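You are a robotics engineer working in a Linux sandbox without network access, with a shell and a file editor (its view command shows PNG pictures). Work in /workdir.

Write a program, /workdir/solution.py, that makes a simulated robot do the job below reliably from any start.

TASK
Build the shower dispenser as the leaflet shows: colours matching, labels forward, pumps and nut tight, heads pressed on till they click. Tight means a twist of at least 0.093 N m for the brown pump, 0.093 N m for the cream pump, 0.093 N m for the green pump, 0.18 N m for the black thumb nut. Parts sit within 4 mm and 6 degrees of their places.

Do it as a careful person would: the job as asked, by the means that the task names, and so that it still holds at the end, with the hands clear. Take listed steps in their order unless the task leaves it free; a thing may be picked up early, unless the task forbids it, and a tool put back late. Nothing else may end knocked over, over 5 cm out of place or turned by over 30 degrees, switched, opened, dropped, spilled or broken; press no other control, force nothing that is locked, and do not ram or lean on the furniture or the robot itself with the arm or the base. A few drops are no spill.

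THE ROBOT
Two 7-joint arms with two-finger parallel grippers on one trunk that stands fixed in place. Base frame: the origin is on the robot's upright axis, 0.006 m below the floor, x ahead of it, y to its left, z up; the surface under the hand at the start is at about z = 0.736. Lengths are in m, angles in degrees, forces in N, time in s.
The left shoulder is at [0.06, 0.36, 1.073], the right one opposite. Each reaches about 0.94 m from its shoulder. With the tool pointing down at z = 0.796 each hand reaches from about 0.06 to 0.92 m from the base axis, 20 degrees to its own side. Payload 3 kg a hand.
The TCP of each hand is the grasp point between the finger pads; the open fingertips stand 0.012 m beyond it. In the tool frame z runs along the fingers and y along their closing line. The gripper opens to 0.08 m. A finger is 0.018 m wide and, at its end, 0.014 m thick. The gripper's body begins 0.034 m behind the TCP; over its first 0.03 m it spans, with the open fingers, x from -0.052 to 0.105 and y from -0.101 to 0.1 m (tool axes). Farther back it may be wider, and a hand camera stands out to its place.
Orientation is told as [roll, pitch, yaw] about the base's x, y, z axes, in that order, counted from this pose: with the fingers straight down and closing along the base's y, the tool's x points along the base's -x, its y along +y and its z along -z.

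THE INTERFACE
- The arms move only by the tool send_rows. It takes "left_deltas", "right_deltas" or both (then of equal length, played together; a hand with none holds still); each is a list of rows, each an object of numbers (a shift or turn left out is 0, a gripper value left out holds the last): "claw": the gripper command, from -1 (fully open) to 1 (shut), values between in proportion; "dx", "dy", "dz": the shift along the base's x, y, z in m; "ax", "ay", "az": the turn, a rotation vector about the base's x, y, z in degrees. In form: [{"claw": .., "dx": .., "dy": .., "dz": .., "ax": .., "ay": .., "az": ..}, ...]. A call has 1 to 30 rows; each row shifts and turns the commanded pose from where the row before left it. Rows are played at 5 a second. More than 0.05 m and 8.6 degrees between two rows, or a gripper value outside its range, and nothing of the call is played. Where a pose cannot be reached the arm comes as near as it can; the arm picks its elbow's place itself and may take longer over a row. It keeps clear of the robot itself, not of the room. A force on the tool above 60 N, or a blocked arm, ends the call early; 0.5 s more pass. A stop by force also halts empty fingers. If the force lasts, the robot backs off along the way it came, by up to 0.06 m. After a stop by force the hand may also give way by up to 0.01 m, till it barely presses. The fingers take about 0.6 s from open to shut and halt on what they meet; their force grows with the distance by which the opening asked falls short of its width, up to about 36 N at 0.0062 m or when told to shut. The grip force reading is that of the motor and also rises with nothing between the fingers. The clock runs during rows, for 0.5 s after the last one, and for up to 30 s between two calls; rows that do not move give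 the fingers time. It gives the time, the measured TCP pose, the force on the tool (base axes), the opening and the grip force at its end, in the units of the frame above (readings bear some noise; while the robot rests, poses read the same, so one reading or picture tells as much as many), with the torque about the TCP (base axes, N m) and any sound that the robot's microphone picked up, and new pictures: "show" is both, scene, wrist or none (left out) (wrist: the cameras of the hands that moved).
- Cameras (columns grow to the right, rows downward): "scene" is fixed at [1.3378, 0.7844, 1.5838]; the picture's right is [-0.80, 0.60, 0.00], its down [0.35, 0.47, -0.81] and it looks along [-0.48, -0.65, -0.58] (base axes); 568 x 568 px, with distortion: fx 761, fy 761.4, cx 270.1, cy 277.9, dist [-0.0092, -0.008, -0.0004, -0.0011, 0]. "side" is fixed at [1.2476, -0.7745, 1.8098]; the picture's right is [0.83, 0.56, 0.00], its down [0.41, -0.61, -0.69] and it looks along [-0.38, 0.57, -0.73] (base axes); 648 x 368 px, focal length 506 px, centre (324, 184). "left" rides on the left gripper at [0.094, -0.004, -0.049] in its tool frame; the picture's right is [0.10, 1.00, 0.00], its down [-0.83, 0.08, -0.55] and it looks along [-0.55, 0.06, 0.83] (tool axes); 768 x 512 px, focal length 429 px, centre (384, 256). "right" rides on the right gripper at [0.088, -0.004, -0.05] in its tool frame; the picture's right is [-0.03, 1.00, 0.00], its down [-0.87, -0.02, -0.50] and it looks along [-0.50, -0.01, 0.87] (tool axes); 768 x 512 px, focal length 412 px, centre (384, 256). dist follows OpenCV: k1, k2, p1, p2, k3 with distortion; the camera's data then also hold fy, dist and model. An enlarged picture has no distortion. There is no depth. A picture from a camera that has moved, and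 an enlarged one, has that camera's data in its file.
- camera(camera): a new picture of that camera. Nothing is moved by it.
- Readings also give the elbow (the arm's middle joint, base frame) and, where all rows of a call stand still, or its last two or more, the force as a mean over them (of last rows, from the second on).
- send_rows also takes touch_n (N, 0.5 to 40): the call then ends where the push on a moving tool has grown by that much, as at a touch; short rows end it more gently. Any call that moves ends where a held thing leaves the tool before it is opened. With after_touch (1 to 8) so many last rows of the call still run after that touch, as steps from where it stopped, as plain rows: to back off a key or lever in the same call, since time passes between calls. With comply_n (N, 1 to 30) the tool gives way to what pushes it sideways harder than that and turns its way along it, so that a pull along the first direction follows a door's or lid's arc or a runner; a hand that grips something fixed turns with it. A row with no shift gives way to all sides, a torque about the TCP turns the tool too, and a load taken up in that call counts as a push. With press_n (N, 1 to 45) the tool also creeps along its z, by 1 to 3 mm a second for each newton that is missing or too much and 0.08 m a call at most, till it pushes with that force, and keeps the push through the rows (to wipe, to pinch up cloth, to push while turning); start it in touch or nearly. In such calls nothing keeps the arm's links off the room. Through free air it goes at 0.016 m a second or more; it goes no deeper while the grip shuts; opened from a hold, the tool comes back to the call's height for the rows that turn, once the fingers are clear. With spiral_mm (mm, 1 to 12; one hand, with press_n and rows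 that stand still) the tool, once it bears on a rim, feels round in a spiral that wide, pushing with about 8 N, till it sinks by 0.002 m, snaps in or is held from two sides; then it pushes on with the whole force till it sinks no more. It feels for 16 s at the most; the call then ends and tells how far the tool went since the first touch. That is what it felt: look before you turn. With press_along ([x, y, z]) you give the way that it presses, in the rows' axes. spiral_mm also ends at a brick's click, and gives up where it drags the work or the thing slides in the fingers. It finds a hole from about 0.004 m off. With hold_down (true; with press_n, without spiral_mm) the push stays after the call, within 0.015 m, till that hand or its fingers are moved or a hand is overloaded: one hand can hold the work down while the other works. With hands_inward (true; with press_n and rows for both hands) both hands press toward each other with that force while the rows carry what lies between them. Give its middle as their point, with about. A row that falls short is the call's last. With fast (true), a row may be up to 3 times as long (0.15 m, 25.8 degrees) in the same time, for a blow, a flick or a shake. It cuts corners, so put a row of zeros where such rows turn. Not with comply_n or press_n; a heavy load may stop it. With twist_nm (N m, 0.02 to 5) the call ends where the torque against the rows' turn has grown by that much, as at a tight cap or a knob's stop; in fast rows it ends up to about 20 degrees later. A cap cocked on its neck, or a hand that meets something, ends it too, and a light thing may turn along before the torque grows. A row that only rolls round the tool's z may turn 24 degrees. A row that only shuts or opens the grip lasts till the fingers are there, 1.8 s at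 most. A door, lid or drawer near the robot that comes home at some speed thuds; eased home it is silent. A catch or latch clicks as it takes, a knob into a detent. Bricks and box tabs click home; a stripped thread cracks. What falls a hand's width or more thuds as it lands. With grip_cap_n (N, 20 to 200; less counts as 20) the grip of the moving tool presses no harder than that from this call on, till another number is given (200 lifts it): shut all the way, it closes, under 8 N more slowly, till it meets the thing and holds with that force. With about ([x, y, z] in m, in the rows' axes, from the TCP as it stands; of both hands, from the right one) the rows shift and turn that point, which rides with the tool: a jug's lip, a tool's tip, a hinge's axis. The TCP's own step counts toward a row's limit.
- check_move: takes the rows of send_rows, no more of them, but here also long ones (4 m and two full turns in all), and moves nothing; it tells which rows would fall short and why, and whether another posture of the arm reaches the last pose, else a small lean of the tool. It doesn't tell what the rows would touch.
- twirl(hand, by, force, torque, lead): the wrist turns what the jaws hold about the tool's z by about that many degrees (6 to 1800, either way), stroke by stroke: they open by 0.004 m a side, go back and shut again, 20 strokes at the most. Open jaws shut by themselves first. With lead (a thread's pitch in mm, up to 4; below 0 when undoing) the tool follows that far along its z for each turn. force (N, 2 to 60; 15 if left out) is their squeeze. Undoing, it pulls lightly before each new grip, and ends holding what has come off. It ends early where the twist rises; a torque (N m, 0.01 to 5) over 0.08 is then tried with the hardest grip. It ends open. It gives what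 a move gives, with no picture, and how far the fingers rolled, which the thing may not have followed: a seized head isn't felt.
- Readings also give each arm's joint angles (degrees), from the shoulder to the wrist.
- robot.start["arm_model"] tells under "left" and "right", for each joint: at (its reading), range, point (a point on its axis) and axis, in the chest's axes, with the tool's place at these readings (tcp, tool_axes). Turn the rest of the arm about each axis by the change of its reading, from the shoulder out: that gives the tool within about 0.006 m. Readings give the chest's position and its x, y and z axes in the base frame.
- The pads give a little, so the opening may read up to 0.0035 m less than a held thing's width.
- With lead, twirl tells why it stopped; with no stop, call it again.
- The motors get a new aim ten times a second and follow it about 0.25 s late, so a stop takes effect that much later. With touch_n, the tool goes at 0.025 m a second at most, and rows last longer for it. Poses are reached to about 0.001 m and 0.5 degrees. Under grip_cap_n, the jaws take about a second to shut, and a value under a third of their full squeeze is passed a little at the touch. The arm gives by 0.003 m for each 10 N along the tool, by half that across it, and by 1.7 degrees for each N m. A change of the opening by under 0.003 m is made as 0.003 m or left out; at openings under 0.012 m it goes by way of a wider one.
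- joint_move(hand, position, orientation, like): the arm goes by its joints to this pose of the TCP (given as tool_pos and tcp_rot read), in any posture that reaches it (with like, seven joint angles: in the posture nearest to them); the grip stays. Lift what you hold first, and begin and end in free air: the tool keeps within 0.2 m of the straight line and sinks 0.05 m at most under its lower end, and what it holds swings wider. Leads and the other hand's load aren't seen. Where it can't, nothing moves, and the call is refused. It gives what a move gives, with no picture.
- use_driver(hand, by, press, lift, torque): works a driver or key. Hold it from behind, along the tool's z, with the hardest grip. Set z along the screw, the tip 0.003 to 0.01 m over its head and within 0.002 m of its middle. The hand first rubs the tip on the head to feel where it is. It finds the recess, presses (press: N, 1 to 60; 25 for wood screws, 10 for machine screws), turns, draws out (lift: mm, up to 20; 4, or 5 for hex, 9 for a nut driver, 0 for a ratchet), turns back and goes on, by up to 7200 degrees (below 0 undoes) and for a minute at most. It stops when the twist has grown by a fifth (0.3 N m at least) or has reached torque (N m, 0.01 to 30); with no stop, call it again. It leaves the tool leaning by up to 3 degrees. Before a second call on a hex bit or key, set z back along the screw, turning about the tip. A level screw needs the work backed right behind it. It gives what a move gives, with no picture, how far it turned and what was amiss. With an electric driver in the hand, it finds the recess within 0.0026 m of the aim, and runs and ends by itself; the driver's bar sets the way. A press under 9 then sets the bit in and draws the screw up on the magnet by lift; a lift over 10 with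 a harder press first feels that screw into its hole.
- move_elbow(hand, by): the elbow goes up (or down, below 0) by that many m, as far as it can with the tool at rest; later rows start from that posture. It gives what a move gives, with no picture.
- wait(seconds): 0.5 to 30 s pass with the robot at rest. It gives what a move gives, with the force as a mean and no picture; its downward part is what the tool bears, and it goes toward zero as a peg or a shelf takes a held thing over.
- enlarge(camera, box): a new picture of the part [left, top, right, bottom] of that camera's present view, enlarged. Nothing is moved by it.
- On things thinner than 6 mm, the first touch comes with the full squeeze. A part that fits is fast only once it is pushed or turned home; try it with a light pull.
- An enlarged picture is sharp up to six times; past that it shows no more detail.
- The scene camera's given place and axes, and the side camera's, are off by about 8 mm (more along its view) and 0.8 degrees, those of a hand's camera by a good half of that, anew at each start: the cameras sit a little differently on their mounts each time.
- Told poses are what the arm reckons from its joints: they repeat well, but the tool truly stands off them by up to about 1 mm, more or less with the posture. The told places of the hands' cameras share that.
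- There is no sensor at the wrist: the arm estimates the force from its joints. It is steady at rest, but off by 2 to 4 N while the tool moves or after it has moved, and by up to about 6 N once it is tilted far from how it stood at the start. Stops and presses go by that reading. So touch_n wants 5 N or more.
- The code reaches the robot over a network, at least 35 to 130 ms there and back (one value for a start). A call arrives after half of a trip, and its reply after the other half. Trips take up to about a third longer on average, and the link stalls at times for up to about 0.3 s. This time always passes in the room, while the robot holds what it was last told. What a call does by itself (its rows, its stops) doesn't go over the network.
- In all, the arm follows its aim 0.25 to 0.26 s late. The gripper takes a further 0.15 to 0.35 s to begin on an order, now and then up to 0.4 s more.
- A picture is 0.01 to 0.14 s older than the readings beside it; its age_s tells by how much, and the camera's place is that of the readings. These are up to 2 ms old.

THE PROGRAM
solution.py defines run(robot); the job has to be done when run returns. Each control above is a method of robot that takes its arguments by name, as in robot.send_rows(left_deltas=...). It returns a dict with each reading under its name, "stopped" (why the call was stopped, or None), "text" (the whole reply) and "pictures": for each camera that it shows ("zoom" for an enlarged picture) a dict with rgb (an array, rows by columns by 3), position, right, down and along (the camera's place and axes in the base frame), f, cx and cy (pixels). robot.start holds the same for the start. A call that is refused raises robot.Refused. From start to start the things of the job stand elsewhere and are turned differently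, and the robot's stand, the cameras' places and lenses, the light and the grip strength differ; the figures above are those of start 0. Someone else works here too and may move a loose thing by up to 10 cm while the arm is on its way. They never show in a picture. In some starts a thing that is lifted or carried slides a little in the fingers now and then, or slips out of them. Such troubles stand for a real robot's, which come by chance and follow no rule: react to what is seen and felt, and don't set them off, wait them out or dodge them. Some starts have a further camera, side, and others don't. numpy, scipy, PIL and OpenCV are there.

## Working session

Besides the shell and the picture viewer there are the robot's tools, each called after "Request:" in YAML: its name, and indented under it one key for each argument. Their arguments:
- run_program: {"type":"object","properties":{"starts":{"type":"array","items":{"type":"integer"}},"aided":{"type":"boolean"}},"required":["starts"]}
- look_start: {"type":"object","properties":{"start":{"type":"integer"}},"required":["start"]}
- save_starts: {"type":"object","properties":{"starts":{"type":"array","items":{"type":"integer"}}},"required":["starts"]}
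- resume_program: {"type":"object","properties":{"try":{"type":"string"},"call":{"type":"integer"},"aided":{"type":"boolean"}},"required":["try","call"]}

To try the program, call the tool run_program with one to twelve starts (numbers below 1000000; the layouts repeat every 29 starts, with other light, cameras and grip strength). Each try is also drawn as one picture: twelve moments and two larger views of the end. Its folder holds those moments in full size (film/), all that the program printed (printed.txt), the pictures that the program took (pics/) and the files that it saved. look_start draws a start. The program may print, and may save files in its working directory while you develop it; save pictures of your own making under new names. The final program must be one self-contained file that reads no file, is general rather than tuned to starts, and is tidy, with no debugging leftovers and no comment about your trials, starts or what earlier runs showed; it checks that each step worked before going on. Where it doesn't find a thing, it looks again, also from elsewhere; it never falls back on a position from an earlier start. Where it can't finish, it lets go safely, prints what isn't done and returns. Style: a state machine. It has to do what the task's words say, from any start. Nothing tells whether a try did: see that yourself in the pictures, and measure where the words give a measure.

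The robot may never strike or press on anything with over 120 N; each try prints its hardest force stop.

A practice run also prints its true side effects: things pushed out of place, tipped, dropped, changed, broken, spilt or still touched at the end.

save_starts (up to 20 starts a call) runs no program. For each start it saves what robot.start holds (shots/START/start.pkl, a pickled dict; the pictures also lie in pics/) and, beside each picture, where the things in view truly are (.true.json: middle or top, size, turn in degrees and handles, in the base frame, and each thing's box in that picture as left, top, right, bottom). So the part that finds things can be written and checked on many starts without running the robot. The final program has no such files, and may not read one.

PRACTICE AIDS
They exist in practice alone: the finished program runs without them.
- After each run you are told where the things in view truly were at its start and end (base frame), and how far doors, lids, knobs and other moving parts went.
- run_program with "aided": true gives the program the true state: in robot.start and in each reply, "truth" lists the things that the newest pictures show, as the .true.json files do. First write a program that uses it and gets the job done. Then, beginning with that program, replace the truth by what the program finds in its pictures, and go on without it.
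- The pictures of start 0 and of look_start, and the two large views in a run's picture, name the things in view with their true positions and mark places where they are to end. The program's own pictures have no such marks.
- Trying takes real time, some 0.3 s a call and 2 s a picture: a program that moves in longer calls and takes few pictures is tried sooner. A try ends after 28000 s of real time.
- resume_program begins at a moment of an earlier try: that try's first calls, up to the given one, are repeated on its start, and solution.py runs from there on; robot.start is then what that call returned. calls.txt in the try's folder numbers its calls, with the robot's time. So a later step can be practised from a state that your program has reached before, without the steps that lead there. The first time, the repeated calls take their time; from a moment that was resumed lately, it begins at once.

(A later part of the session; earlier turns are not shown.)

```bash
cd /workdir && cat src/e_arm.py && cat dev/cl.py tools/cl.sh tools/build.py
```

```text
from d_scene import *
# ---------------------------------------------------------------- the arms

TOOL_DOWN = np.diag([-1.0, 1.0, -1.0])
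WIDEST, EMPTY = 0.08, 0.8 * MM
SLIDING_ONLY = 9  # the cost of a grip that is not trusted to bear the part


class Trouble(Exception):
    """A step did not work out; the state machine decides how to go on."""


def balls(radius, xs, ys, zs):
    centres = box(xs, ys, zs)
    return np.c_[centres, np.full(len(centres), radius)] * MM


# Balls (x, y, z, radius) that fill one finger, counted from its pad, and the gripper's body, in tool axes.
FINGER = np.vstack([balls(3, (-6.3, 0, 6.3), (3, 7.3, 11.7), (9.3, 3, -3)), balls(7, (-4, 4), [17.3], [-28])]
                   + [balls(4.5, (-5.5, 0, 5.5), [y], [z]) for y, z in ((12, -9), (15.5, -15), (19, -21))])
PALM = np.vstack([balls(10, (-9, 9), np.linspace(-89, 89, 15), [-44]), balls(22, [0], np.linspace(-80, 80, 11), [-60]),
                  balls(28, [0], np.linspace(-76, 76, 7), (-84, -106)), balls(9, [-44], (-9, 9), (-56, -67, -78)),
                  balls(7, (-10.5, 10.5), (-94.5, 94.5), (-42, -54)), balls(25, [100], [0], [-68])]
                 + [balls(11, [x], [0], [z]) for x, z in ((38, -92), (53, -86), (68, -80))])
WRIST = np.vstack([balls(47, [0], [0], np.linspace(-145, -260, 6)), balls(25, (-15, 15), (-78, -50, 50, 78), [-137]),
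                   balls(20, (-26, 26), (-15, 15), [-128])])


def pads(width):
    return [(FINGER + [0, width / 2, 0, 0]) * [1, side, 1, 1] for side in (-1, 1)]


def tool_room(tools, widths, obstacles, least=-2 * MM):
    """The gap between the gripper, at each of these poses, and the obstacles; exact down to least."""
    room = np.full(len(tools), Obstacles.FAR)
    groups = [(PALM, 0, 1.5 * MM), (FINGER, 1, 0), (FINGER * [1, -1, 1, 1], -1, 0), (WRIST, 0, 4 * MM)]
    for group, side, allowance in groups:
        hopeful = room > least
        places = (tools @ shift(np.multiply.outer(widths, side * Y / 2)))[hopeful]
        room[hopeful] = np.minimum(room[hopeful], obstacles.gaps(apply(places, group[:, :3]), group[:, 3] + allowance))
    return room


class Chain:
    """The kinematics of one arm, for many postures at once."""

    def __init__(self, model, chest):
        self.at = np.radians(model["at"])
        self.low, self.high = np.radians(model["range"]).T
        self.points, self.axes = apply(chest, model["point"]), unit(model["axis"]) @ chest[:3, :3].T
        self.tool = chest @ pose(Rotation.from_matrix(np.transpose(model["tool_axes"])).as_matrix(), model["tcp"])
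        self.twists = np.zeros((7, 4, 4))
        self.twists[:, :3, :3] = np.cross(np.eye(3), self.axes[:, None])
        self.twists[:, :3, 3] = np.cross(self.points, self.axes)
        self.squares = self.twists @ self.twists
        self.rest = np.radians([0, 20, 0, 95, 0, 70, -45])
        shoulder, upper, elbow, wrist = self.points[1:5]
        forearm = self.axes[4] * np.sign(self.axes[4] @ (wrist - elbow))
        limbs = [(1, shoulder + k * (upper - shoulder), 0.08 - 0.03 * k) for k in (0, 0.25, 0.5, 0.75)]
        limbs += [(3, elbow + k * self.axes[3], 0.057) for k in (-0.06, -0.02, 0.02, 0.06)]
        limbs += [(3, wrist - k * forearm, 0.06) for k in (0.33, 0.28, 0.23)]
        limbs += [(joint, (elbow + end) / 2 + k * self.axes[3], 0.059) for k in (-0.03, 0.03)
                  for joint, end in ((2, upper + 0.25 * (shoulder - upper)), (3, wrist - 0.3 * forearm))]
        inward = -np.sign(shoulder[1]) * self.axes[5]
        limbs += [(4, wrist + k * inward, 0.052) for k in (-0.012, 0.022, 0.056, 0.09)]
        limbs += [(4, wrist - back * forearm + k * inward, 0.045)
                  for back, k in ((0.185, 0.035), (0.15, 0.062), (0.11, 0.08), (0.06, 0.088))]
        self.limb_joints, self.limb_centres, self.limb_radii = (np.array(column) for column in zip(*limbs))

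    def links(self, postures):
        change = (np.atleast_2d(postures) - self.at)[..., None, None]
        links = np.eye(4) + np.sin(change) * self.twists + (1 - np.cos(change)) * self.squares
        for joint in range(1, 7):
            links[:, joint] = links[:, joint - 1] @ links[:, joint]
        return links

    def forward(self, postures):
        return self.links(postures)[:, -1] @ self.tool

    def limbs(self, postures):
        links = self.links(postures)[:, self.limb_joints]
        return (links[..., :3, :3] @ self.limb_centres[..., None])[..., 0] + links[..., :3, 3]

    def jacobian(self, postures):
        links = self.links(postures)
        tools = links[:, -1] @ self.tool
        axes = np.einsum("njab,jb->nja", links[..., :3, :3], self.axes)
        points = np.einsum("njab,jb->nja", links[..., :3, :3], self.points) + links[..., :3, 3]
        return tools, np.concatenate([np.cross(axes, tools[:, None, :3, 3] - points), axes], 2).transpose(0, 2, 1)

    def solve(self, goals, postures, rounds=12, liking=None):
        """Postures near the given ones (drawn towards liking) for these tool poses, and which are reached."""
        postures = np.array(np.broadcast_to(postures, (len(goals), 7)))
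        for k in range(rounds):
            tools, jacobian = self.jacobian(postures)
            error = difference(tools, goals)[..., None]
            drift = np.zeros_like(postures)
            if liking is not None and k < rounds - 6:
                drift = (liking - postures) * [0, 0.2, 0.4, 0.1, 0.25, 0.1, 0]
                drift += 0.8 * (np.clip(postures, self.low + 0.4, self.high - 0.4) - postures)
            elif np.abs(error).max(initial=0) < 1e-4:
                break
            back = jacobian.transpose(0, 2, 1)
            step = drift + (back @ np.linalg.solve(jacobian @ back + 4e-4 * np.eye(6),
                                                   error - jacobian @ drift[..., None]))[..., 0]
            step *= 0.5 / np.maximum(np.abs(step).max(1, keepdims=True), 0.5)
            postures = np.clip(postures + step, self.low + 0.06, self.high - 0.06)
        return postures, norm(error[..., 0]) < 1e-3

    def postures_for(self, goals, swivel=0.0):
        """A natural posture for each tool pose, with the elbow swung out by about swivel radians."""
        seeds = np.tile(self.rest, (len(goals), 1))
        wrists = goals[:, :3, 3] - 0.2 * goals[:, :3, 2] - self.points[0]
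        seeds[:, 0] = np.radians(heading(wrists)) * self.axes[0, 2] - 0.8 * swivel
        seeds[:, 2] = swivel
        tools, jacobian = self.jacobian(seeds)
        local = np.swapaxes(tools[:, :3, :3], 1, 2) @ goals[:, :3, :3]
        roll = np.arctan2(local[:, 1, 0] - local[:, 0, 1], local[:, 0, 0] + local[:, 1, 1])
        seeds[:, 6] += roll * (jacobian[:, 3:, 6] * tools[:, :3, 2]).sum(1)
        return self.solve(goals, seeds, 22, seeds)

    def strain(self, postures):
        """How awkward postures are: 0 for easy ones, above 1 near a joint's stop or a singularity."""
        postures = np.atleast_2d(postures)
        jacobian = self.jacobian(postures)[1] * np.array([1, 1, 1, 0.4, 0.4, 0.4])[:, None]
        agility = np.sqrt(np.abs(np.linalg.eigvalsh(jacobian @ jacobian.transpose(0, 2, 1))[:, 0]))
        spare = np.minimum(postures - self.low, self.high - postures).min(1)
        stretched = np.clip((0.75 - postures[:, 3]) / 0.17, 0, None)
        return (0.025 / (agility + 1e-6)) ** 2 + (0.1 / np.maximum(spare, 1e-3)) ** 2 + stretched ** 2


class Router:
    """Finds postures through which an arm gets to a target posture with a margin to spare."""

    LEVERS, STRIDE = np.array([0.8, 0.8, 0.7, 0.6, 0.3, 0.3, 0.15]), 0.18

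    def __init__(self, hand, target, obstacles, margin):
        self.hand, self.chain, self.obstacles, self.margin = hand, hand.chain, obstacles, margin
        self.ends, self.random = np.array([hand.posture, target]), hand.scene.random
        room = hand.room(self.ends, obstacles)
        self.end_room = np.minimum(room - np.clip(0.3 * room, 0.7 * MM, 2 * MM), 0.6 * margin)

    def between(self, a, b, step):
        return np.linspace(a, b, int(np.abs(b - a) @ self.LEVERS / step) + 2)

    def needed(self, postures):
        from_ends = np.abs(postures[:, None] - self.ends).max(2)
        return np.minimum((self.end_room + 2 * self.margin * from_ends).min(1), self.margin)

    def clear(self, a, b):
        way = self.between(a, b, 0.005)
        needed = self.needed(way)
        batches = [slice(k, None, 20) for k in (10, 0, 5, 15)] + [needed < 0.015]
        return all((self.hand.room(way[k], self.obstacles) >= needed[k]).all() for k in batches if len(way[k]))

    def over_the_top(self):
        """The straight way, or else one that leads through raised copies of its ends."""
        (start, target), tools = self.ends, self.chain.forward(self.ends)
        if self.clear(start, target):
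            return [start, target]
        for tools[:, 2, 3] in tools[:, 2, 3].max() + np.array([0.0, 0.05, 0.12, 0.2, 0.3]):
            first, second = self.chain.solve(tools, self.ends)[0]
            for stops in ([first], [second], [first, second]):
                if all(itertools.starmap(self.clear, itertools.pairwise([start, *stops, target]))):
                    return [start, *stops, target]
        return None

    def by_trial(self):
        """A way found by growing a tree of random stops from each end."""
        start, target = self.ends
        trees = [[[start]], [[target]]]
        for attempt in range(240):
            stop = start + self.random.random(7) * (target - start) + self.random.normal(size=7) * 0.3
            stop[1] -= 0.4 * self.random.random()
            stop = np.clip(stop, self.chain.low + 0.2, self.chain.high - 0.2)
            trails, grown = [min(tree, key=lambda trail: norm(trail[-1] - stop)) for tree in trees], attempt % 2
            if stop[3] > 0.6 and self.clear(trails[grown][-1], stop):
                trees[grown].append(trails[grown] + [stop])
                if self.clear(stop, trails[1 - grown][-1]):
                    return trails[0] + [stop] + trails[1][::-1]
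        return None

    def lowered(self, stops):
        """The same way for carrying: in short strides, drawn tight, and as low as the obstacles let it be."""
        def cost(trios):
            points = self.chain.forward(trios.reshape(-1, 7))[:, :3, 3].reshape(3, -1, 3)
            stretch = np.diff(np.concatenate([trios * self.LEVERS, 1.5 * points], -1), axis=0)
            return np.square(stretch).sum((0, 2)) + 0.3 * np.maximum(points[1, :, 2], floor)

        path = np.vstack([stops[0]] + [self.between(a, b, self.STRIDE)[1:] for a, b in itertools.pairwise(stops)])
        floor = self.chain.forward(self.ends)[:, 2, 3].min()
        for attempt in range(12 * (len(path) - 2)):
            k = np.arange(1 + attempt % min(2, len(path) - 2), len(path) - 1, 2)
            tried = path[k] + self.random.random((len(k), 1)) * ((path[k - 1] + path[k + 1]) / 2 - path[k])
            offsets = self.random.normal(-0.5 * Z, size=(len(k), 3)) * self.random.uniform(0, 0.02)
            tried = self.chain.solve(shift(offsets) @ self.chain.forward(tried), tried, 2)[0]
            trios = np.array([path[k - 1], tried, path[k + 1]])
            better = np.flatnonzero((cost(trios) < cost(path[[k - 1, k, k + 1]])) & (self.chain.strain(tried) < 1.2))
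            if len(better):
                way = np.linspace(trios[::2, better], tried[better], 7)[1:].reshape(-1, 7)
                spare = self.hand.room(way, self.obstacles) - self.needed(way)
                better = better[spare.reshape(12, -1).min(0) > 2 * MM]
                path[k[better]] = tried[better]
            k = self.random.choice(k)
            if len(path) > 3 and len(self.between(*path[[k - 1, k + 1]], self.STRIDE)) == 2 \
                    and self.clear(*path[[k - 1, k + 1]]):
                path = np.delete(path, k, 0)
        return list(path)

    def stops(self):
        stops = self.over_the_top() or self.by_trial()
        return self.lowered(stops) if stops and self.hand.load else stops


class Hand:
    """One arm with its gripper and camera."""

    def __init__(self, robot, name, scene):
        start = robot.start
        self.robot, self.name, self.scene, self.other = robot, name, scene, None
        self.chain = Chain(start["arm_model"][name], pose(np.transpose(start["chest axes"]), start["chest position"]))
        self.load = self.hold = self.grip = self.illusion = None
        self.clicked = False
        self.note(start)
        self.haven, self.mount = self.pose, Mount()
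        self.lens = inverse(self.pose) @ View(start["pictures"][name]).told
        self.berth = pose(TOOL_DOWN, self.chain.points[0] * [1, 1.65, 1] + [0.33, 0, 0.12])

    # -- calls

    def note(self, reply, aim=None):
        """Takes in the readings of a call. aim is the pose that the arm is told to hold, where that is known."""
        def read(key):
            return np.array(reply[f"{self.name}_{key}"], float)

        self.pose = pose(Rotation.from_euler("xyz", read("tcp_rot"), degrees=True).as_matrix() @ TOOL_DOWN,
                         read("tool_pos"))
        self.aim = self.pose if aim is None or apart(aim, self.pose, 3 * MM, 2.5) > 1 else aim
        self.posture, self.width = np.radians(read("joint angles")), float(read("gripper_width"))
        self.stopped = reply["stopped"] or ""
        self.clicked |= re.search("heard.*(snap|click)", reply["text"]) is not None
        if self.load:
            self.load.pose = self.pose @ self.hold
            self.check_load()

    def check_load(self):
        """Raises if the load is gone. A load that has come loose may yet be caught by the closing fingers."""
        part = self.load
        if self.width < EMPTY:
            self.load = None
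            part.lose()
            raise Trouble(f"the {part.name} slipped out of the fingers")
        if "left the tool" in self.stopped:
            self.jaws(0)
            self.grip = replace(self.grip, costs=SLIDING_ONLY)
            raise Trouble(f"the {part.name} has turned in the fingers")

    def rows(self, step, count, claw=None, **options):
        """Plays one step, a shift and a rotation vector, cut into so many rows."""
        row = dict(zip(("dx", "dy", "dz", "ax", "ay", "az"), (np.r_[step[:3], np.degrees(step[3:])] / count).tolist()))
        if claw is not None:
            row["claw"] = float(np.clip(claw, -1, 1))
        reply = self.robot.send_rows(**{f"{self.name}_deltas": [row] * count}, **options)
        if reply["stopped"]:
            gone = reply[f"{self.name}_tool_pos"] - self.aim[:3, 3]
            step = step * (gone @ step[:3]) / (step[:3] @ step[:3] + 1e-12)
        unsure = {"press_n", "twist_nm"} & set(options) or "measured" in (reply["stopped"] or "")
        self.note(reply, None if unsure else nudged(self.aim, step))

    def slide(self, goal, pace=0.02, **options):
        """Goes straight to a pose, pace metres a row. Tells whether it went all the way."""
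        step, count = difference(self.aim, goal), len(line(self.aim, goal, pace, 7))
        for batch in np.array_split(range(count), (count + 29) // 30):
            self.rows(step * len(batch) / count, len(batch), **options)
            if self.stopped:
                return False
        return True

    def enter(self, goal):
        """Goes gently to a pose among the things. Tells whether it got there, or very nearly."""
        return self.slide(goal, 0.005, touch_n=7) or apart(self.pose, goal, 2.5 * MM, 3) < 1

    def withdraw(self, way):
        """Goes to free air by these offsets from where the tool is. Tells whether nothing held it back."""
        stops = shift(way) @ self.aim
        self.haven = stops[-1]
        return all(self.slide(stop, touch_n=15) for stop in stops)

    def press_down(self):
        """Pushes down, first gently and then hard, till a click is heard. Tells whether it was."""
        for force in (22, 40):
            if not self.clicked and self.slide(shift(-0.045 * Z) @ self.aim, 0.004, touch_n=force):
                break
        return self.clicked

    def twirl(self, degrees, lead):
        """Runs what is between the fingers down its thread till it gets stiff. Gives the angle that it went."""
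        reply = self.robot.twirl(hand=self.name, by=float(degrees), force=20, torque=0.06, lead=lead)
        self.note(reply)
        return reply["fingers rolled"]

    def wring(self, torque, opening):
        """Grips and twists, bearing down so that the work does not turn along. Tells whether the torque was reached."""
        bearing, twist = np.r_[-5 * MM * Z, 0 * Z], np.r_[0 * Z, np.radians(-30) * Z]
        self.jaws(0)
        self.rows(bearing, 2)
        for _ in range(2):
            self.rows(twist, 30, twist_nm=torque)
            if self.stopped:
                break
        else:
            self.rows(-bearing, 2)
        tight = "torque" in self.stopped
        self.jaws(opening)
        return tight

    def jaws(self, width):
        self.rows(np.zeros(6), 2, claw=1 - 2 * width / WIDEST)

    def take(self, part, grip, hold):
        """Notes that the fingers hold a part, whose pose in tool axes is hold."""
        self.load, self.grip, self.hold, self.clicked, self.illusion = part, grip, hold, False, None

    def sighted(self, eye):
        """Takes in the load's pose as one picture gave it. One picture tells distance poorly, but errs the same way
        each time: the first after a grip mostly shows that error, and later ones how the load has slid."""
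        hold = inverse(self.pose) @ self.load.pose
        slip = (hold @ inverse(self.hold))[:3, 3]
        sight = unit(slip - apply(inverse(self.pose), eye))
        spread, error, doubt = ((0.6, 0.6, 1.4), 0, 3) if self.illusion is None else ((1, 1, 1), self.illusion, 1)
        weighted = sight / np.square(spread)
        error = (weighted @ slip + error / doubt ** 2) / (weighted @ sight + 1 / doubt ** 2)
        self.illusion = np.clip(error, -3.5 * MM, 2.5 * MM)
        self.hold = shift(-self.illusion * sight) @ hold

    def let_go(self, width):
        self.load = None
        self.jaws(width)

    def swing_to(self, posture, goal=None):
        goal = self.chain.forward(posture)[0] if goal is None else goal
        with warnings.catch_warnings(action="ignore"):
            angles = Rotation.from_matrix(goal[:3, :3] @ TOOL_DOWN).as_euler("xyz", degrees=True)
        self.haven = None
        self.note(self.robot.joint_move(hand=self.name, position=goal[:3, 3].tolist(), orientation=angles.tolist(),
                                        like=np.degrees(posture).tolist()), goal)
        if self.stopped:
            raise Trouble(f"the {self.name} arm was stopped: {self.stopped}")
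        self.haven = self.aim

    def picture(self):
        picture = self.robot.camera(camera=self.name)["pictures"][self.name]
        return self.scene.balance(View(picture, self.mount, self.pose, self.width))

    # -- room

    def bulk(self, postures):
        """Balls that fill the whole arm at these postures: their centres and radii."""
        tool = np.vstack([WRIST[:6], balls(50, [0], (-65, 0, 65), [-80]), balls(35, [90], [0], [-72]),
                          balls(35, [0], (-35, 35), [-15])])
        centres = np.concatenate([self.chain.limbs(postures), apply(self.chain.forward(postures), tool[:, :3])], 1)
        return centres, np.r_[self.chain.limb_radii, tool[:, 3]]

    def limb_room(self, postures, obstacles):
        return obstacles.gaps(self.chain.limbs(postures)[:, 2:], self.chain.limb_radii[2:] + 3 * MM)

    def room(self, postures, obstacles):
        """The gap that the arm and its load leave to the obstacles and to the other arm."""
        tools = self.chain.forward(postures)
        room = np.minimum(tool_room(tools, self.width, obstacles), self.limb_room(postures, obstacles))
        if self.load:
            room = np.minimum(room, obstacles.gaps(apply(tools @ self.hold, self.load.shape.rough_skin), 0.0))
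        (mine, radii), (theirs, others) = self.bulk(postures), self.other.bulk(self.other.posture)
        between = norm(mine[:, :, None] - theirs[0]) - radii[:, None] - others
        return np.minimum(room, between.min((1, 2)) - 0.1)

    def near(self, tools):
        """Which tool poses put the wrist within the arm's length, and not in front of the other shoulder."""
        wrists = tools[:, :3, 3] - 0.207 * tools[:, :3, 2]
        return (norm(wrists - self.chain.points[0]) < 0.81) & (norm(wrists - self.other.chain.points[0]) > 0.38)

    def reach(self, tools, obstacles):
        """For each tool pose, a posture whose limbs are clear, and its cost: infinite where there is none."""
        postures, costs = np.tile(self.chain.rest, (len(tools), 1)), np.full(len(tools), np.inf)
        hopeful = self.near(tools)
        cramped = np.zeros(len(tools), bool)
        for swivel in (0.0, -0.9, 0.9, -0.45, 0.45, -1.6, 1.6):
            todo = np.flatnonzero((hopeful if abs(swivel) in (0, 0.9) else cramped) & (costs > 0.7))
            if len(todo):
                found, reached = self.chain.postures_for(tools[todo], swivel)
                strain, room = self.chain.strain(found), self.limb_room(found, obstacles)
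                cost = strain + 0.1 * abs(swivel) + 0.05 * found[:, 4] ** 2 + 2.5 * (1 - room / Obstacles.FAR) ** 2
                cramped[todo] |= reached & (room < Obstacles.FAR)
                better = reached & (strain < 1.2) & (room > 3 * MM) & (cost < costs[todo])
                postures[todo[better]], costs[todo[better]] = found[better], cost[better]
        return postures, costs

    def reach_along(self, tools, ways, obstacles):
        """Like reach(), where the arm must also go each of these ways. Gives the postures at the first way's end."""
        postures, costs = self.reach(tools, obstacles)
        able, ends = np.flatnonzero(np.isfinite(costs)), postures.copy()
        for way in ways[::-1] if len(able) else ():
            moved = postures[able]
            for offset in along(np.broadcast_to(way, (len(tools),) + way.shape[-2:])[able], 0.04)[1:]:
                moved, reached = self.chain.solve(shift(offset) @ tools[able], moved)
                easy = reached & (self.chain.strain(moved) < 1.5) & (self.limb_room(moved, obstacles) > 3 * MM)
                costs[able[~easy]] = np.inf
            ends[able] = moved
        return ends, costs

    # -- travel

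    def swing(self, start, end, goal=None):
        """Goes from one posture to another, in legs that are short and nearly straight."""
        path = self.chain.forward(np.linspace(start, end, 9))[:, :3, 3]
        bulge, change = path - np.linspace(path[0], path[-1], 9), np.abs(end - start)
        short = (change < [0.8, 0.8, 0.8, 0.8, 1.0, 1.0, 2.5]).all()
        if short and norm(bulge).max() < 0.1 and bulge[:, 2].min() > -0.03:
            try:
                return self.swing_to(end, goal)
            except self.robot.Refused:
                if change.max() < 0.2:
                    raise
        self.swing(start, (start + end) / 2)
        return self.swing((start + end) / 2, end, goal)

    def travel(self, target, goal=None):
        """Takes the arm through free air to a posture, whose tool pose is goal."""
        if goal is not self.berth and not self.other.load:
            self.other.park()
        obstacles = self.scene.obstacles(without=[self.load])
        routers = (Router(self, target, obstacles, margin) for margin in (0.022, 0.016, 0.01, 0.006))
        stops = next(filter(None, map(Router.stops, routers)), None)
        if not stops:
            raise Trouble(f"the {self.name} arm finds no clear way")
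        for start, end in itertools.pairwise(stops):
            self.swing(start, end, goal if end is stops[-1] else None)

    def choose(self, tools, costs, margin=0.015):
        """The best of these tool poses to go to: its whole cost, its posture and the pose; or None."""
        obstacles = self.scene.obstacles(without=[self.load])
        keep = np.flatnonzero(np.isfinite(costs) & self.near(tools))
        keep = keep[np.argsort(costs[keep])[:400]]
        keep = keep[tool_room(tools[keep], self.width, obstacles) > margin]
        postures, strain = self.reach(tools[keep], obstacles)
        total = costs[keep] + strain + 0.12 * np.abs(postures - self.posture).max(1, initial=0)
        if not np.isfinite(total).any():
            return None
        return total.min(), postures[total.argmin()], tools[keep[total.argmin()]]

    def aims(self, eyes, target):
        """Tool poses that point the camera from each eye at the target, rolled in twelve ways, and their costs."""
        cameras = frame(target - np.atleast_2d(eyes), [0.6, 0.79, 0.1], eyes)[:, None] @ turn(Z, np.arange(0, 360, 30))
        tools = cameras @ inverse(self.lens @ self.mount.pose)
        lean = angle(tools[..., :3, 2], -Z)
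        return tools, np.where(lean < 75, (lean / 70) ** 2, np.inf)

    @property
    def parked(self):
        return norm(self.pose[:3, 3] - self.berth[:3, 3]) < 0.02

    def park(self):
        """Takes the arm up and to its own side, out of the other's way."""
        if not self.parked:
            self.travel(self.chain.postures_for(self.berth[None])[0][0], self.berth)
import numpy as np
def run(robot):
    s=robot.start
    H=min(('left','right'),key=lambda h:s[h+'_tool_pos'][2]); w0=s[H+'_gripper_width']
    def rep(tag,r): print(tag,np.round(r[H+'_tool_pos'],4),np.round(r[H+'_tcp_rot'],1),'F',r[H+'_ft_force'],'T',r[H+'_ft_torque'],'w',r[H+'_gripper_width'],'g',r[H+'_grip_force'],r['stopped'] or '', 'HEARD' in r['text'].upper() and r['text'][r['text'].find('heard'):][:30] or '')
    def go(n=1,w=None,o={},**k):
        row={a:b/n*(0.001 if a[0]=='d' else 1) for a,b in k.items()}
        if w is not None: row['claw']=1-2*w/0.08
        rep(f'{k} {w} {o}',robot.send_rows(**{H+'_deltas':[row or {'dx':0}]*n},**o))
    def jaws(w): go(2,w)
    def pic(): robot.camera(camera=H)
    def test(): go(1,dz=12); pic(); go(3,dz=-12,o=dict(touch_n=7))
    rep('start '+H,s)
cd /workdir; cp dev/cl.py solution.py; echo "    $1" >> solution.py
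import glob,sys,re
parts=[re.sub(r'\Afrom \w+ import \*\n','',open(f).read()).strip('\n') for f in sorted(glob.glob('/workdir/src/[a-z]_*.py'))]
s='\n\n\n'.join(parts)+'\n'
if 'dev' in sys.argv: s+='\n\n'+open('/workdir/dev/dj.py').read()
open('/workdir/solution.py','w').write(s); print(len(s.splitlines()),'lines')
```

```bash
cd /workdir && cat src/g_job.py
```

```text
from f_plan import *
# ---------------------------------------------------------------- looking

# Where a camera stands over the board and the point that it looks at: outward along it, and towards the robot.
BOARD_SIGHTS = [((x, y), (0.9 * x, 0)) for x, y in ((0.36, 0.17), (0.12, 0.17), (0.12, -0.15), (0.36, -0.15))]


class Eyes:
    """Takes the hands' cameras to where they see what is wanted."""

    def __init__(self, scene, hands):
        self.scene, self.hands = scene, hands

    def survey(self, board, sights=BOARD_SIGHTS):
        """Views from high above the board. Each hand takes these sights on its own side."""
        views, offsets = [], box((0, 0.07, 0.14), (0, 0.06, 0.12), [0])
        board = board if board[1, 0] > 0 else board @ turn(Z, 180)
        for hand, mirror in zip(self.hands, ([1, 1, 1], [-1, 1, 1])):
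            for eye, target in sights:
                eyes, target = (offsets + [*eye, 0.42]) * mirror, np.r_[target, 0] * mirror
                tools, costs = hand.aims(apply(board, eyes), apply(board, target))
                costs = costs + 8 * norm(offsets)[:, None] + 0.5 * np.abs(tools[..., :3, 0] @ board[:3, 0])
                choice = hand.choose(tools.reshape(-1, 4, 4), costs.ravel())
                if choice:
                    hand.travel(*choice[1:])
                    views.append(hand.picture())
            hand.park()
        return views

    def look_round(self, board):
        """Views of what stands beyond the board's ends and behind its back."""
        back = np.sign(board[1, 0])
        behind, beyond = ((0.12, -0.08 * back), (0.08, 0.38 * back)), ((0.5, 0.18), (0.55, 0.05 * back - 0.03))
        return self.survey(board, [behind, beyond])

    def look_at(self, points, subject=None, count=2, nearest=0.22, facing=None):
        """Views of the points from directions well apart; if normals are given, of a face with one of them."""
        target, others, views = points.mean(0), self.scene.bodies([subject]), []
        bearing, slant, _ = box(ALL_ROUND[::3] + 30 * self.scene.random.random(), (8, 22, 36, 50, 62), [0]).T
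        directions = (turn(Z, bearing) @ turn(Y, slant))[:, :3, 2]
        hidden = [np.any([body.hides(points, target + 0.3 * way, MM) for body in others], axis=0).mean()
                  for way in directions]
        costs, distances = 5 * np.array(hidden) + ((slant - 30) / 45) ** 2, nearest + np.array([0, 0.08, 0.18])
        if facing is not None:
            costs[angle(directions[:, None], facing).min(1) > 57] = np.inf
        for _ in range(count):
            choices = []
            for hand in self.hands:
                tools, leans = hand.aims((target + np.multiply.outer(distances, directions)).reshape(-1, 3), target)
                total = 0.5 * leans + np.add.outer(4 * distances, costs).reshape(-1, 1) + 0.4 * hand.parked
                choice = hand.choose(tools.reshape(-1, 4, 4), total.ravel())
                choices += [(*choice, hand)] if choice else []
            if choices:
                _, posture, tool, hand = min(choices, key=lambda choice: choice[0])
                hand.travel(posture, tool)
                views.append(hand.picture())
                costs += 3 * np.exp(-(angle(directions, views[-1].eye - target) / 40) ** 2)
        return views

    def seek_label(self, bottle, views):
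        """Looks at more faces of a bottle till it is known which one bears the label."""
        doubtful = self.scene.read_label(bottle, views)
        for _ in range(3):
            if len(doubtful):
                middles = apply(bottle.pose, np.outer(LABEL_ROWS, Z) * self.scene.unit)
                labels = middles[:, None] + doubtful * BOTTLE_HALF * self.scene.unit
                views = views + self.look_at(labels.reshape(-1, 3), bottle, 1, facing=doubtful)
                doubtful = self.scene.read_label(bottle, views)

    def look_past(self, hand, target, view, count):
        """Views of a point from different sides, past what the hand holds. view is the one from where it is now."""
        scene, home, views = self.scene, hand.aim, []
        rolls, offsets = np.arange(-120, 121, 30), box(*[np.arange(-2, 3) * 0.05] * 2, (0, 0.03, 0.07))
        tools = (shift(offsets)[:, None] @ about(target, turn(Z, rolls)) @ home).reshape(-1, 4, 4)
        costs = np.add.outer(norm(offsets) / 0.06, np.abs(rolls) / 120).ravel()
        keep = np.all([view.sees(apply(home @ inverse(tools), target - drop * Z), [hand.load], 3 * MM)
                       for drop in (0, 0.01)], axis=0)
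        keep = np.flatnonzero(keep)[np.argsort(costs[keep])[:150]]
        postures, able = hand.chain.solve(tools[keep], hand.posture, 25)
        able &= (hand.chain.strain(postures) < 1.2) & (hand.room(postures, scene.obstacles([hand.load])) > 8 * MM)
        tools, costs = tools[keep], np.where(able | (costs[keep] == 0), costs[keep], np.inf)
        eyes = apply(tools @ inverse(home), view.eye)
        others = scene.bodies([hand.load])
        costs[[any(body.hides(target[None], eye)[0] for body in others) for eye in eyes]] = np.inf
        while len(views) < count and np.isfinite(costs).any():
            k = costs.argmin()
            if costs[k] > 0:
                hand.travel(postures[k], tools[k])
            views.append(hand.picture() if costs[k] > 0 else view)
            costs += 3 * np.cos(np.radians(heading(eyes - target) - heading(eyes[k] - target))) ** 2
            costs[k] = np.inf
        return views

    def gauge(self, hand):
        """Finds how a part sits in the fingers, where it may slide and pivot. Gives the view that showed it."""
        def fitted(start):
            part.pose = start
            fit(part, [view], (3, 2, 1), others, PINCHED, axes)
            doubt = 0.1 * np.tanh(apart(part.pose, before, 6 * MM, 7))
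            return agreement(part, [view], others, 0.7 * MM) - doubt, part.pose

        part, view, axes = hand.load, hand.picture(), hand.pose[:3, :3]
        others, before = self.scene.bodies([part]), hand.pose @ hand.hold
        poses = hand.pose @ turn(Y, np.arange(-30, 31, 3)) @ hand.hold
        spins = turn(Z, np.arange(-24, 25, 4) if part.kind == "head" else [0])
        spun = (poses[:, None] @ spins).reshape(-1, 4, 4)
        slips = box(np.arange(-8, 9), [0], np.arange(-4, 9)) * 1.5 * MM @ axes.T
        scores = likeness(part.shape, spun, slips, [view], others, 1.5 * MM)
        slid = (shift(slips[scores.argmax(1)]) @ spun)[np.argsort(-scores.max(1))[:5]]
        sunk = shift(box([0], [0], (-3, -5, -7, -9)) * MM)[:, None] @ poses[9:-9]
        found = [fitted(start) for start in (*poses[5:-5], *before @ spins, *slid, *sunk.reshape(-1, 4, 4))]
        if max(score for score, _ in found) < 0.3:
            slips = box(np.linspace(-0.5, 0.5, 11), [0], (0, 0.1, 0.2)) * part.shape.radius @ axes.T
            found += [fitted(shift(slip) @ start) for slip in slips for start in poses[7:-7:3]]
        score, part.pose = max(found, key=lambda item: item[0])
        if score > 0.2:
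            fit(part, [view], (1, 0.7), others, PINCHED + [0, 0, 0, 0, 0.015, 0], axes)
            hand.sighted(view.eye)
        part.pose = hand.pose @ hand.hold
        return view


# ---------------------------------------------------------------- the job

MOST_SURVEYS, MOST_TRIES, MOST_TROUBLES = 3, 14, 80
# A part has gone into its place once it is less than so many millimetres above its goal.
ENTERED = {"bottle": 18.0, "pump": 2.0, "plate": 3.5, "nut": 10.0, "head": 5.5}
# The pitch (mm) of each thread, the twist (N m) it is given, well over what counts as tight, and where it is gripped.
THREADS = {"pump": (3.0, 0.17, 19.0), "nut": (1.0, 0.3, 14.5)}
HOVER = np.array([0.05 * Z])
# Offsets (tool x, y) at which a part is tried when it does not go in at once.
PECKS = np.vstack([0 * X] + [ring(radius, 0, sides=sides)[np.argsort(np.arange(sides) % (sides // 2), kind="stable")]
                             for radius, sides in ((1.3, 6), (2.5, 12))]) * MM


class Job:
    """The state machine. Each state is a method that does one thing, checks it and gives the next state."""

    def __init__(self, robot):
        self.robot, self.scene = robot, Scene()
        self.hands = [Hand(robot, name, self.scene) for name in HANDS]
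        self.hands[0].other, self.hands[1].other = self.hands[::-1]
        self.eyes = Eyes(self.scene, self.hands)
        self.part = self.move = self.fresh = None
        self.to_shift, self.setbacks = [], []
        self.surveys = self.troubles = 0

    def run(self, state):
        """Goes from state to state. Whatever goes wrong in one, the hands are made safe first."""
        while state:
            try:
                state = state()
            except Exception as trouble:
                print(f"Trouble: {trouble}")
                self.troubles += 1
                state = self.recover if state != self.finish else self.report

    @property
    def due(self):
        """The parts of the leaflet's first step that is not complete."""
        pending = [part for part in self.scene.parts.values() if not part.done]
        return [part for part in pending if STEPS.index(part.kind) == min(STEPS.index(p.kind) for p in pending)]

    # -- finding out what to do

    def survey(self):
        """Finds the board, the holder, what stands round them and the parts."""
        scene, pictures = self.scene, dict(self.robot.start["pictures"])
        self.surveys += 1
        for hand in self.hands:
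            hand.slide(shift(Z * max(1.15 - hand.pose[2, 3], 0)) @ hand.pose, 0.04, claw=-0.25)
        for hand in self.hands:
            hand.park()
        for name in pictures if self.surveys > 1 else ():
            pictures[name] = self.robot.camera(camera=name)["pictures"][name]
        board = find_board([View(picture) for picture in pictures.values()])
        askew = turn(Z, 8 * (self.surveys - 1))
        views = [] if board is None else self.eyes.survey(board @ askew)
        found = views and find_fixture(board, views)
        if not found:
            raise Trouble("the holder and its board were not found")
        views += self.eyes.look_round(found[0].pose @ askew)
        scene.furnish(*found)
        views = [scene.balance(view) for view in views]
        scene.leaflet = find_leaflet(scene.table, views) or scene.leaflet
        scene.basket = find_basket(scene.table, views) or scene.basket
        if not (scene.leaflet and scene.basket) and self.surveys < MOST_SURVEYS:
            scene.fixture = None
            raise Trouble("the leaflet or the basket was not found")
        for part in scene.parts.values():
            scene.find(part, views)
        scene.read_order(views)
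        for part in scene.loose():
            if part.kind == "bottle":
                scene.read_label(part, views)
        self.to_shift = [part for part in scene.loose() if boxed_in(scene, self.hands, part)]
        return self.choose

    def choose(self):
        """Picks the part to deal with next: one that is missing, one that must be shifted, or one that is due."""
        def rank(part):
            return Planner(self.scene, self.hands, part).pick_cost + part.tries // 3 * 4 - 4 * (part is self.part)

        if self.scene.fixture is None:
            return self.survey if self.surveys < MOST_SURVEYS else self.finish
        due = [part for part in self.due if part.tries < MOST_TRIES]
        if not due or self.troubles > MOST_TROUBLES:
            return self.finish
        missing = [part for part in self.scene.parts.values() if part.pose is None and (part in due or not part.sought)]
        self.to_shift = [part for part in self.to_shift if part in self.scene.loose() and part.tries < MOST_TRIES // 2]
        if missing or self.to_shift or len(due) == 1:
            self.part = (missing + self.to_shift + due)[0]
        else:
            self.part = min(due, key=rank)
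        self.part.tries += 1
        if missing:
            return self.search
        return self.plan if self.part is self.fresh else self.inspect

    def search(self):
        """Looks for a missing part, first where it was last and then at whatever has not been seen yet."""
        scene, part, views = self.scene, self.part, []
        cells = apply(scene.table, box(np.arange(-0.48, 0.5, 0.02), np.arange(-0.3, 0.26, 0.02), [0.022]))
        if part.hope is None:
            near = scene.fixture.middle if part.last_seen is None else part.last_seen
            part.hope = 0.05 + np.exp(-(norm((cells - near)[:, :2]) / 0.12) ** 2)
            part.hope *= scene.clearance(cells[:, None]) > 4 * MM
        hope, neighbours = part.hope, norm(cells[:, None] - cells) < 0.07
        for _ in range(8):
            patch = neighbours[(neighbours @ hope).argmax()]
            patch = cells[patch & (hope > 0.3 * hope[patch].max())]
            views = views[-2:] + self.eyes.look_at(patch, nearest=0.3)
            part.sought = not (views and scene.find(part, views))
            if not part.sought:
                return self.inspect
            for view in views[-2:]:
                hope[view.sees(cells, scene.bodies()) & (norm(cells - view.eye) < 0.45)] *= 0.2
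            hope[norm(cells - patch.mean(0)) < 0.07] *= 0.3
        part.tries += 3
        raise Trouble(f"the {part.name} was not found")

    def inspect(self):
        """Looks at the part from close by, and at whatever lies round it."""
        scene, part = self.scene, self.part
        points, before = apply(part.pose, part.shape.skin[::len(part.shape.skin) // 40]), part.centre
        views = self.eyes.look_at(points[scene.clearance(points[:, None], [part]) > -MM], part)
        if not views:
            raise Trouble(f"the {part.name} cannot be looked at")
        scene.review(views, part)
        if not scene.find(part, views) or norm(part.centre - before) > 0.05:
            return self.choose
        if part.kind == "bottle":
            self.eyes.seek_label(part, views)
        self.fresh, part.hope = part, None
        return self.judge

    def judge(self):
        """Decides from what was seen whether the part is home, needs fastening or has to be taken up.
        A part that is fast would lift others along, so it is only looked at again."""
        part = self.part
        beside, above, tilted, turned = self.scene.misfit(part)
        entered = beside < (12 if part.fastened else 7) and above < 12.5 and tilted < 10
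        if entered and part in self.due and part.faced and turned < 5:
            home = above < 3 and (tilted < 5 or part.kind == "head")
            part.done = home and (part.fastened or part.kind in ("bottle", "plate"))
            if part.kind in THREADS and not part.done and part.tries < MOST_TRIES:
                part.tries += 1
                return self.screw
        if part.fastened:
            self.fresh, part.tries = None, part.tries + 3
        if part in self.to_shift and part.handled and not boxed_in(self.scene, self.hands, part):
            self.to_shift.remove(part)
        return self.choose if part.handled else self.plan

    def plan(self):
        """Works out how to bring the part nearer to its seat."""
        part, self.fresh = self.part, None
        planner = Planner(self.scene, self.hands, part)
        part.pose = planner.place
        other = None if planner.picks else hindrance(self.scene, self.hands, part)
        if other and other.tries < MOST_TRIES // 2:
            self.to_shift.insert(0, other)
            return self.choose
        barred = [purpose for purpose in self.setbacks if planner.holder and self.setbacks.count(purpose) > 1]
        self.move = planner.best(barred if part in self.due and part.faced else barred + ["seat"])
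        if not planner.holder:
            return self.approach if self.move else self.contrive
        if not self.move:
            raise Trouble(f"there is no clear way to set the {part.name} down")
        return self.carry

    def contrive(self):
        """Works out how to get at a part that no plain move reaches."""
        coaxer = Coaxer(self.scene, self.hands, self.part)
        self.move = coaxer.to_room()
        if not self.move or self.part.tries > MOST_TRIES // 3:
            found = easing(self.scene, self.hands, self.part)
            if found:
                self.scene.eased.append(found[0])
                self.move = found[1]
                return self.ease
        self.move = self.move or coaxer.graze() or coaxer.nudge()
        if not self.move:
            self.part.tries += 2
            self.scene.mishaps.clear()
            self.to_shift = [part for part in self.to_shift if part is not self.part]
            raise Trouble(f"there is no clear way to move the {self.part.name}")
        return self.approach

    def ease(self):
        """Slides the leaflet or the board a little with the fingertips, and sees where everything is then."""
        scene, move, hand, body = self.scene, self.move, self.move.hand, self.scene.eased[-1]
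        hand.jaws(move.opening)
        hand.travel(move.pick_posture, shift(move.way_in[-1]) @ move.entry)
        if hand.enter(move.entry):
            hand.slide(shift(move.way_out[-1]) @ move.entry, 0.004, touch_n=25)
            short = norm(move.way_out[-1] - difference(move.entry, hand.pose)[:3])
            body.move(max(1 - short / EASING, 0) * difference(body.pose, move.goal), scene.riders(body))
        hand.withdraw(np.vstack([0 * Z, move.way_in]) - 8 * MM * unit(move.way_out[-1]))
        views = self.eyes.survey(scene.fixture.pose @ shift(np.mean(BOARD_Y) * scene.unit * Y))
        views += self.eyes.look_round(scene.fixture.pose)
        scene.track(views)
        scene.leaflet = find_leaflet(scene.table, views) or scene.leaflet
        for part in scene.loose():
            scene.find(part, views)
        return self.choose

    # -- taking a part

    def approach(self):
        """Brings the open fingers near the part and makes sure that it is still there."""
        scene, part, move, hand = self.scene, self.part, self.move, self.move.hand
        if hand.width > move.opening + 3 * MM:
            hand.jaws(move.opening)
        hand.travel(move.pick_posture, shift(move.way_in[-1]) @ part.pose @ move.entry)
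        hand.jaws(move.opening)
        view, others = hand.picture(), scene.bodies([part])
        if view.sees(apply(part.pose, part.shape.rough_skin), others).mean() > (0.15 if part.kind == "plate" else 0.4):
            fit(part, [view], (4, 2.5, 1.5, 1), others, NUDGED)
            gone = scene.credit(part, [view]) < 0.55 * part.clarity and agreement(part, [view], others) < 0.55
            if gone and not scene.dread(hand.pose) > 0.5:
                scene.mishaps.append(hand.pose)
                raise Trouble(f"the {part.name} is not where it was")
        return self.grasp if move.grip else self.shove

    def shove(self):
        """Slides a part that cannot be lifted along the board, between the fingers or ahead of them."""
        part, move, hand = self.part, self.move, self.move.hand
        tool, part.handled = part.pose @ move.entry, True
        self.scene.mishaps.append(tool)
        if not hand.enter(tool):
            raise Trouble(f"the hand met something on its way to the {part.name}")
        if move.purpose == "shove":
            hand.jaws(0)
        raised, end = shift(move.way_out) @ tool
        if hand.slide(raised, touch_n=15):
            hand.slide(end, 0.005, touch_n=8)
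        part.pose = shift(difference(end, hand.aim)[:3]) @ move.goal
        if move.purpose == "shove":
            hand.jaws(0.018)
        hand.withdraw(np.vstack([0 * Z, move.way_in]) - 3 * MM * unit(move.way_out[-1]))
        return self.inspect

    def grasp(self):
        """Closes the fingers on the part and lifts it clear."""
        part, move, hand = self.part, self.move, self.move.hand
        tool, hover, part.handled, part.fastened = part.pose @ move.entry, hand.aim, True, False
        if hand.enter(tool):
            hand.jaws(0)
            may_swivel = part.kind == "head" and move.grip.costs >= 2
            if max(move.grip.widths - (15 if may_swivel else 6) * MM, EMPTY) < hand.width < move.grip.widths + 3 * MM:
                short = (inverse(hand.pose) @ tool)[:3, 3] * [1, 0, 1]
                hand.take(part, move.grip, shift(short) @ inverse(move.grip.poses))
                self.setbacks = []
                if hand.withdraw(move.way_out):
                    return self.gauge
                hand.slide(tool, touch_n=15)
            hand.let_go(move.opening)
        hand.haven = hover
        self.scene.mishaps.append(tool)
        raise Trouble(f"the fingers did not get the {part.name}")

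    def gauge(self):
        """Sees how the part sits in the fingers, and plans anew if that is not as meant."""
        hand = self.move.hand
        self.eyes.gauge(hand)
        as_meant = apart(inverse(hand.hold), self.move.grip.poses, 4 * MM, 8) < 1
        return self.carry if as_meant and not self.setbacks else self.plan

    # -- setting it down

    def carry(self):
        """Takes the part to just above where it is to go."""
        move, hand = self.move, self.move.hand
        hand.travel(move.place_posture, shift(move.way_down[-1]) @ move.goal @ inverse(hand.hold))
        return self.aim

    def aim(self):
        """Looks once more at the part in the fingers, and at the thing that it is to go into or onto."""
        scene, part, move, hand = self.scene, self.part, self.move, self.move.hand
        view, posture = self.eyes.gauge(hand), hand.posture
        if apart(inverse(hand.hold), move.grip.poses, 6 * MM, 12) > 1:
            raise Trouble(f"the {part.name} has slid in the fingers")
        if move.purpose != "seat":
            on_board = inverse(scene.fixture.pose) @ move.goal
            scene.track([view])
            move.goal = scene.fixture.pose @ on_board
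            return self.insert if move.purpose == "rack" else self.set_down
        seat, views = scene.seat(part), [view]
        if part.kind != "bottle":
            views = self.eyes.look_past(hand, scene.opening(part), view, 1 if part.kind == "pump" else 2)
        for other in views:
            other.blinds.append(Body(part.shape, other.tool @ hand.hold))
        move.goal = scene.sight_seat(part, views) @ inverse(seat) @ move.goal
        if any(other is not view for other in views):
            hand.travel(posture, shift(move.way_down[-1]) @ move.goal @ inverse(hand.hold))
            self.eyes.gauge(hand)
        return self.insert

    def set_down(self):
        """Lowers the part onto a free spot."""
        move, hand = self.move, self.move.hand
        tool = move.goal @ inverse(hand.hold)
        hand.slide(shift(move.way_down[-1]) @ tool)
        hand.slide(shift(-MM * Z) @ tool, 0.004, touch_n=6)
        if hand.pose[2, 3] > tool[2, 3] + 7 * MM and self.setbacks.count("spot") < 2:
            self.scene.mishaps.append(tool)
            raise Trouble(f"the {self.part.name} met something on its way down")
        return self.release

    def insert(self):
        """Lowers the part into its seat or the rack; where it does not go in, feels round for the opening."""
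        scene, part, move, hand = self.scene, self.part, self.move, self.move.hand
        tool = move.goal @ inverse(hand.hold)
        height = move.way_down[-1, 2]
        for offset in apply(turn(Z, heading(np.cross(tool[:3, 1], Z))), PECKS if self.setbacks else PECKS[:7]):
            hand.slide(shift(offset + height * Z) @ tool)
            hand.slide(shift(offset - 4 * MM * Z) @ tool, 0.003, touch_n=6)
            if hand.pose[2, 3] - tool[2, 3] < ENTERED[part.kind] * scene.unit:
                return self.press if part.kind == "head" else self.release
            hand.slide(shift(3 * MM * Z) @ hand.aim)
            height = hand.aim[2, 3] - tool[2, 3]
        scene.mishaps.append(tool)
        raise Trouble(f"the {part.name} does not go into its place")

    def press(self):
        """Pushes the head that the fingers hold onto its stem."""
        self.part.fastened = self.move.hand.press_down()
        return self.release

    def release(self):
        """Opens the fingers, wide where there is room so that nothing clings to a pad, and draws them back."""
        part, move, hand = self.part, self.move, self.move.hand
        openings = move.grip.widths + np.array([8, 14, 20, 26]) * MM
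        room = way_room(np.array([hand.pose] * len(openings)), openings, move.way_back, self.scene.obstacles([part]))
        hand.let_go(openings.max(where=room > 3 * MM, initial=openings[0]))
        if not hand.withdraw(move.way_back):
            raise Trouble(f"the hand was held back on its way from the {part.name}")
        if move.purpose != "seat" or part.fastened:
            return self.inspect
        return {"pump": self.screw, "nut": self.screw, "head": self.push}.get(part.kind, self.inspect)

    # -- fastening it

    def hover(self, point, opening):
        """Brings a hand upright over a point of the part. Gives the hand, and its pose for where the point is seen."""
        scene, part, choices = self.scene, self.part, []
        tools = shift(point) @ turn(Z, ALL_ROUND) @ pose(TOOL_DOWN)
        for hand in self.hands:
            postures, costs = hand.reach_along(tools, [HOVER], scene.obstacles([part]))
            costs += np.abs(postures[:, 6] - (hand.chain.low + hand.chain.high)[6] / 2) + 0.4 * hand.parked
            choices.append((costs.min(), hand, postures[costs.argmin()], tools[costs.argmin()]))
        cost, hand, posture, tool = min(choices, key=lambda choice: choice[0])
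        if cost == np.inf:
            raise Trouble(f"no hand reaches the {part.name} from above")
        hand.travel(posture, shift(HOVER[0]) @ tool)
        hand.jaws(opening)
        before = part.centre
        fit(part, [hand.picture()], (4, 2.5, 1.5, 1), scene.bodies([part]), SHIFTED)
        return hand, shift(part.centre - before) @ tool

    def push(self):
        """Pushes a head that has not clicked yet with the shut fingertips."""
        hand, tool = self.hover(self.part.pose[:3, 3] + (HEAD * self.scene.unit + 0.016) * Z, 0)
        hand.clicked = False
        self.part.fastened = hand.enter(tool) and hand.press_down()
        hand.withdraw(HOVER)
        return self.inspect

    def screw(self):
        """Runs a pump or the nut down its thread from above. It is tight once it has borne the twist twice running."""
        scene, part = self.scene, self.part
        lead, torque, height = THREADS[part.kind]
        opening, above = np.ptp(part.shape.solids[0][:, 0]) + 0.012, max(scene.misfit(part)[1], 0) * scene.unit
        hand, tool = self.hover(part.pose[:3, 3] + height * scene.unit * Z, opening)
        if not hand.enter(tool):
            raise Trouble(f"the fingers met something on their way to the {part.name}")
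        left, part.fastened = 360 * (above + 2 * MM) / (lead * MM) + 180, False
        while left > 30 and not part.fastened:
            left -= max(hand.twirl(min(left, 1800), lead), 90)
            if "twist" in hand.stopped:
                hand.slide(pose(tool[:3, :3], hand.aim[:3, 3]))
                part.fastened = all(hand.wring(torque, opening) for _ in range(2))
            elif hand.stopped:
                break
        part.pose = shift(part.pose[:3, 3] - np.clip(tool[2, 3] - hand.pose[2, 3], 0, above) * Z)
        hand.jaws(opening)
        hand.withdraw(HOVER)
        return self.inspect

    # -- when things go wrong, and the end

    def recover(self):
        """Takes the hands back to free air after a step has failed."""
        self.fresh = None
        for hand in self.hands:
            haven, hand.haven = hand.haven, None
            if haven is not None and apart(hand.pose, haven, 3 * MM, 3) > 1:
                hand.slide(haven, touch_n=20)
        if any(hand.load for hand in self.hands):
            self.setbacks.append(self.move and self.move.purpose)
            return self.gauge if self.move and len(self.setbacks) < 7 else self.put_down
        return self.choose

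    def put_down(self):
        """Lowers what the hand holds till it rests, and lets go."""
        hand = next(hand for hand in self.hands if hand.load)
        hand.haven = hand.aim
        try:
            hand.slide(shift(-Z * self.scene.lift(hand.load)) @ hand.aim, 0.004, touch_n=6)
        finally:
            hand.let_go(hand.width + 0.01)
        return self.recover

    def finish(self):
        """Takes both hands clear of the work."""
        for hand in self.hands:
            hand.park()
        return self.report

    def report(self):
        """Tells what is left undone."""
        pending = [part.name for part in self.scene.parts.values() if not part.done]
        if not self.scene.parts:
            print("Nothing is done: the holder was not found.")
        elif pending:
            print("Not done:", ", ".join(pending))
        else:
            print("The dispenser is built.")


def run(robot):
    job = Job(robot)
    job.run(job.survey)
```

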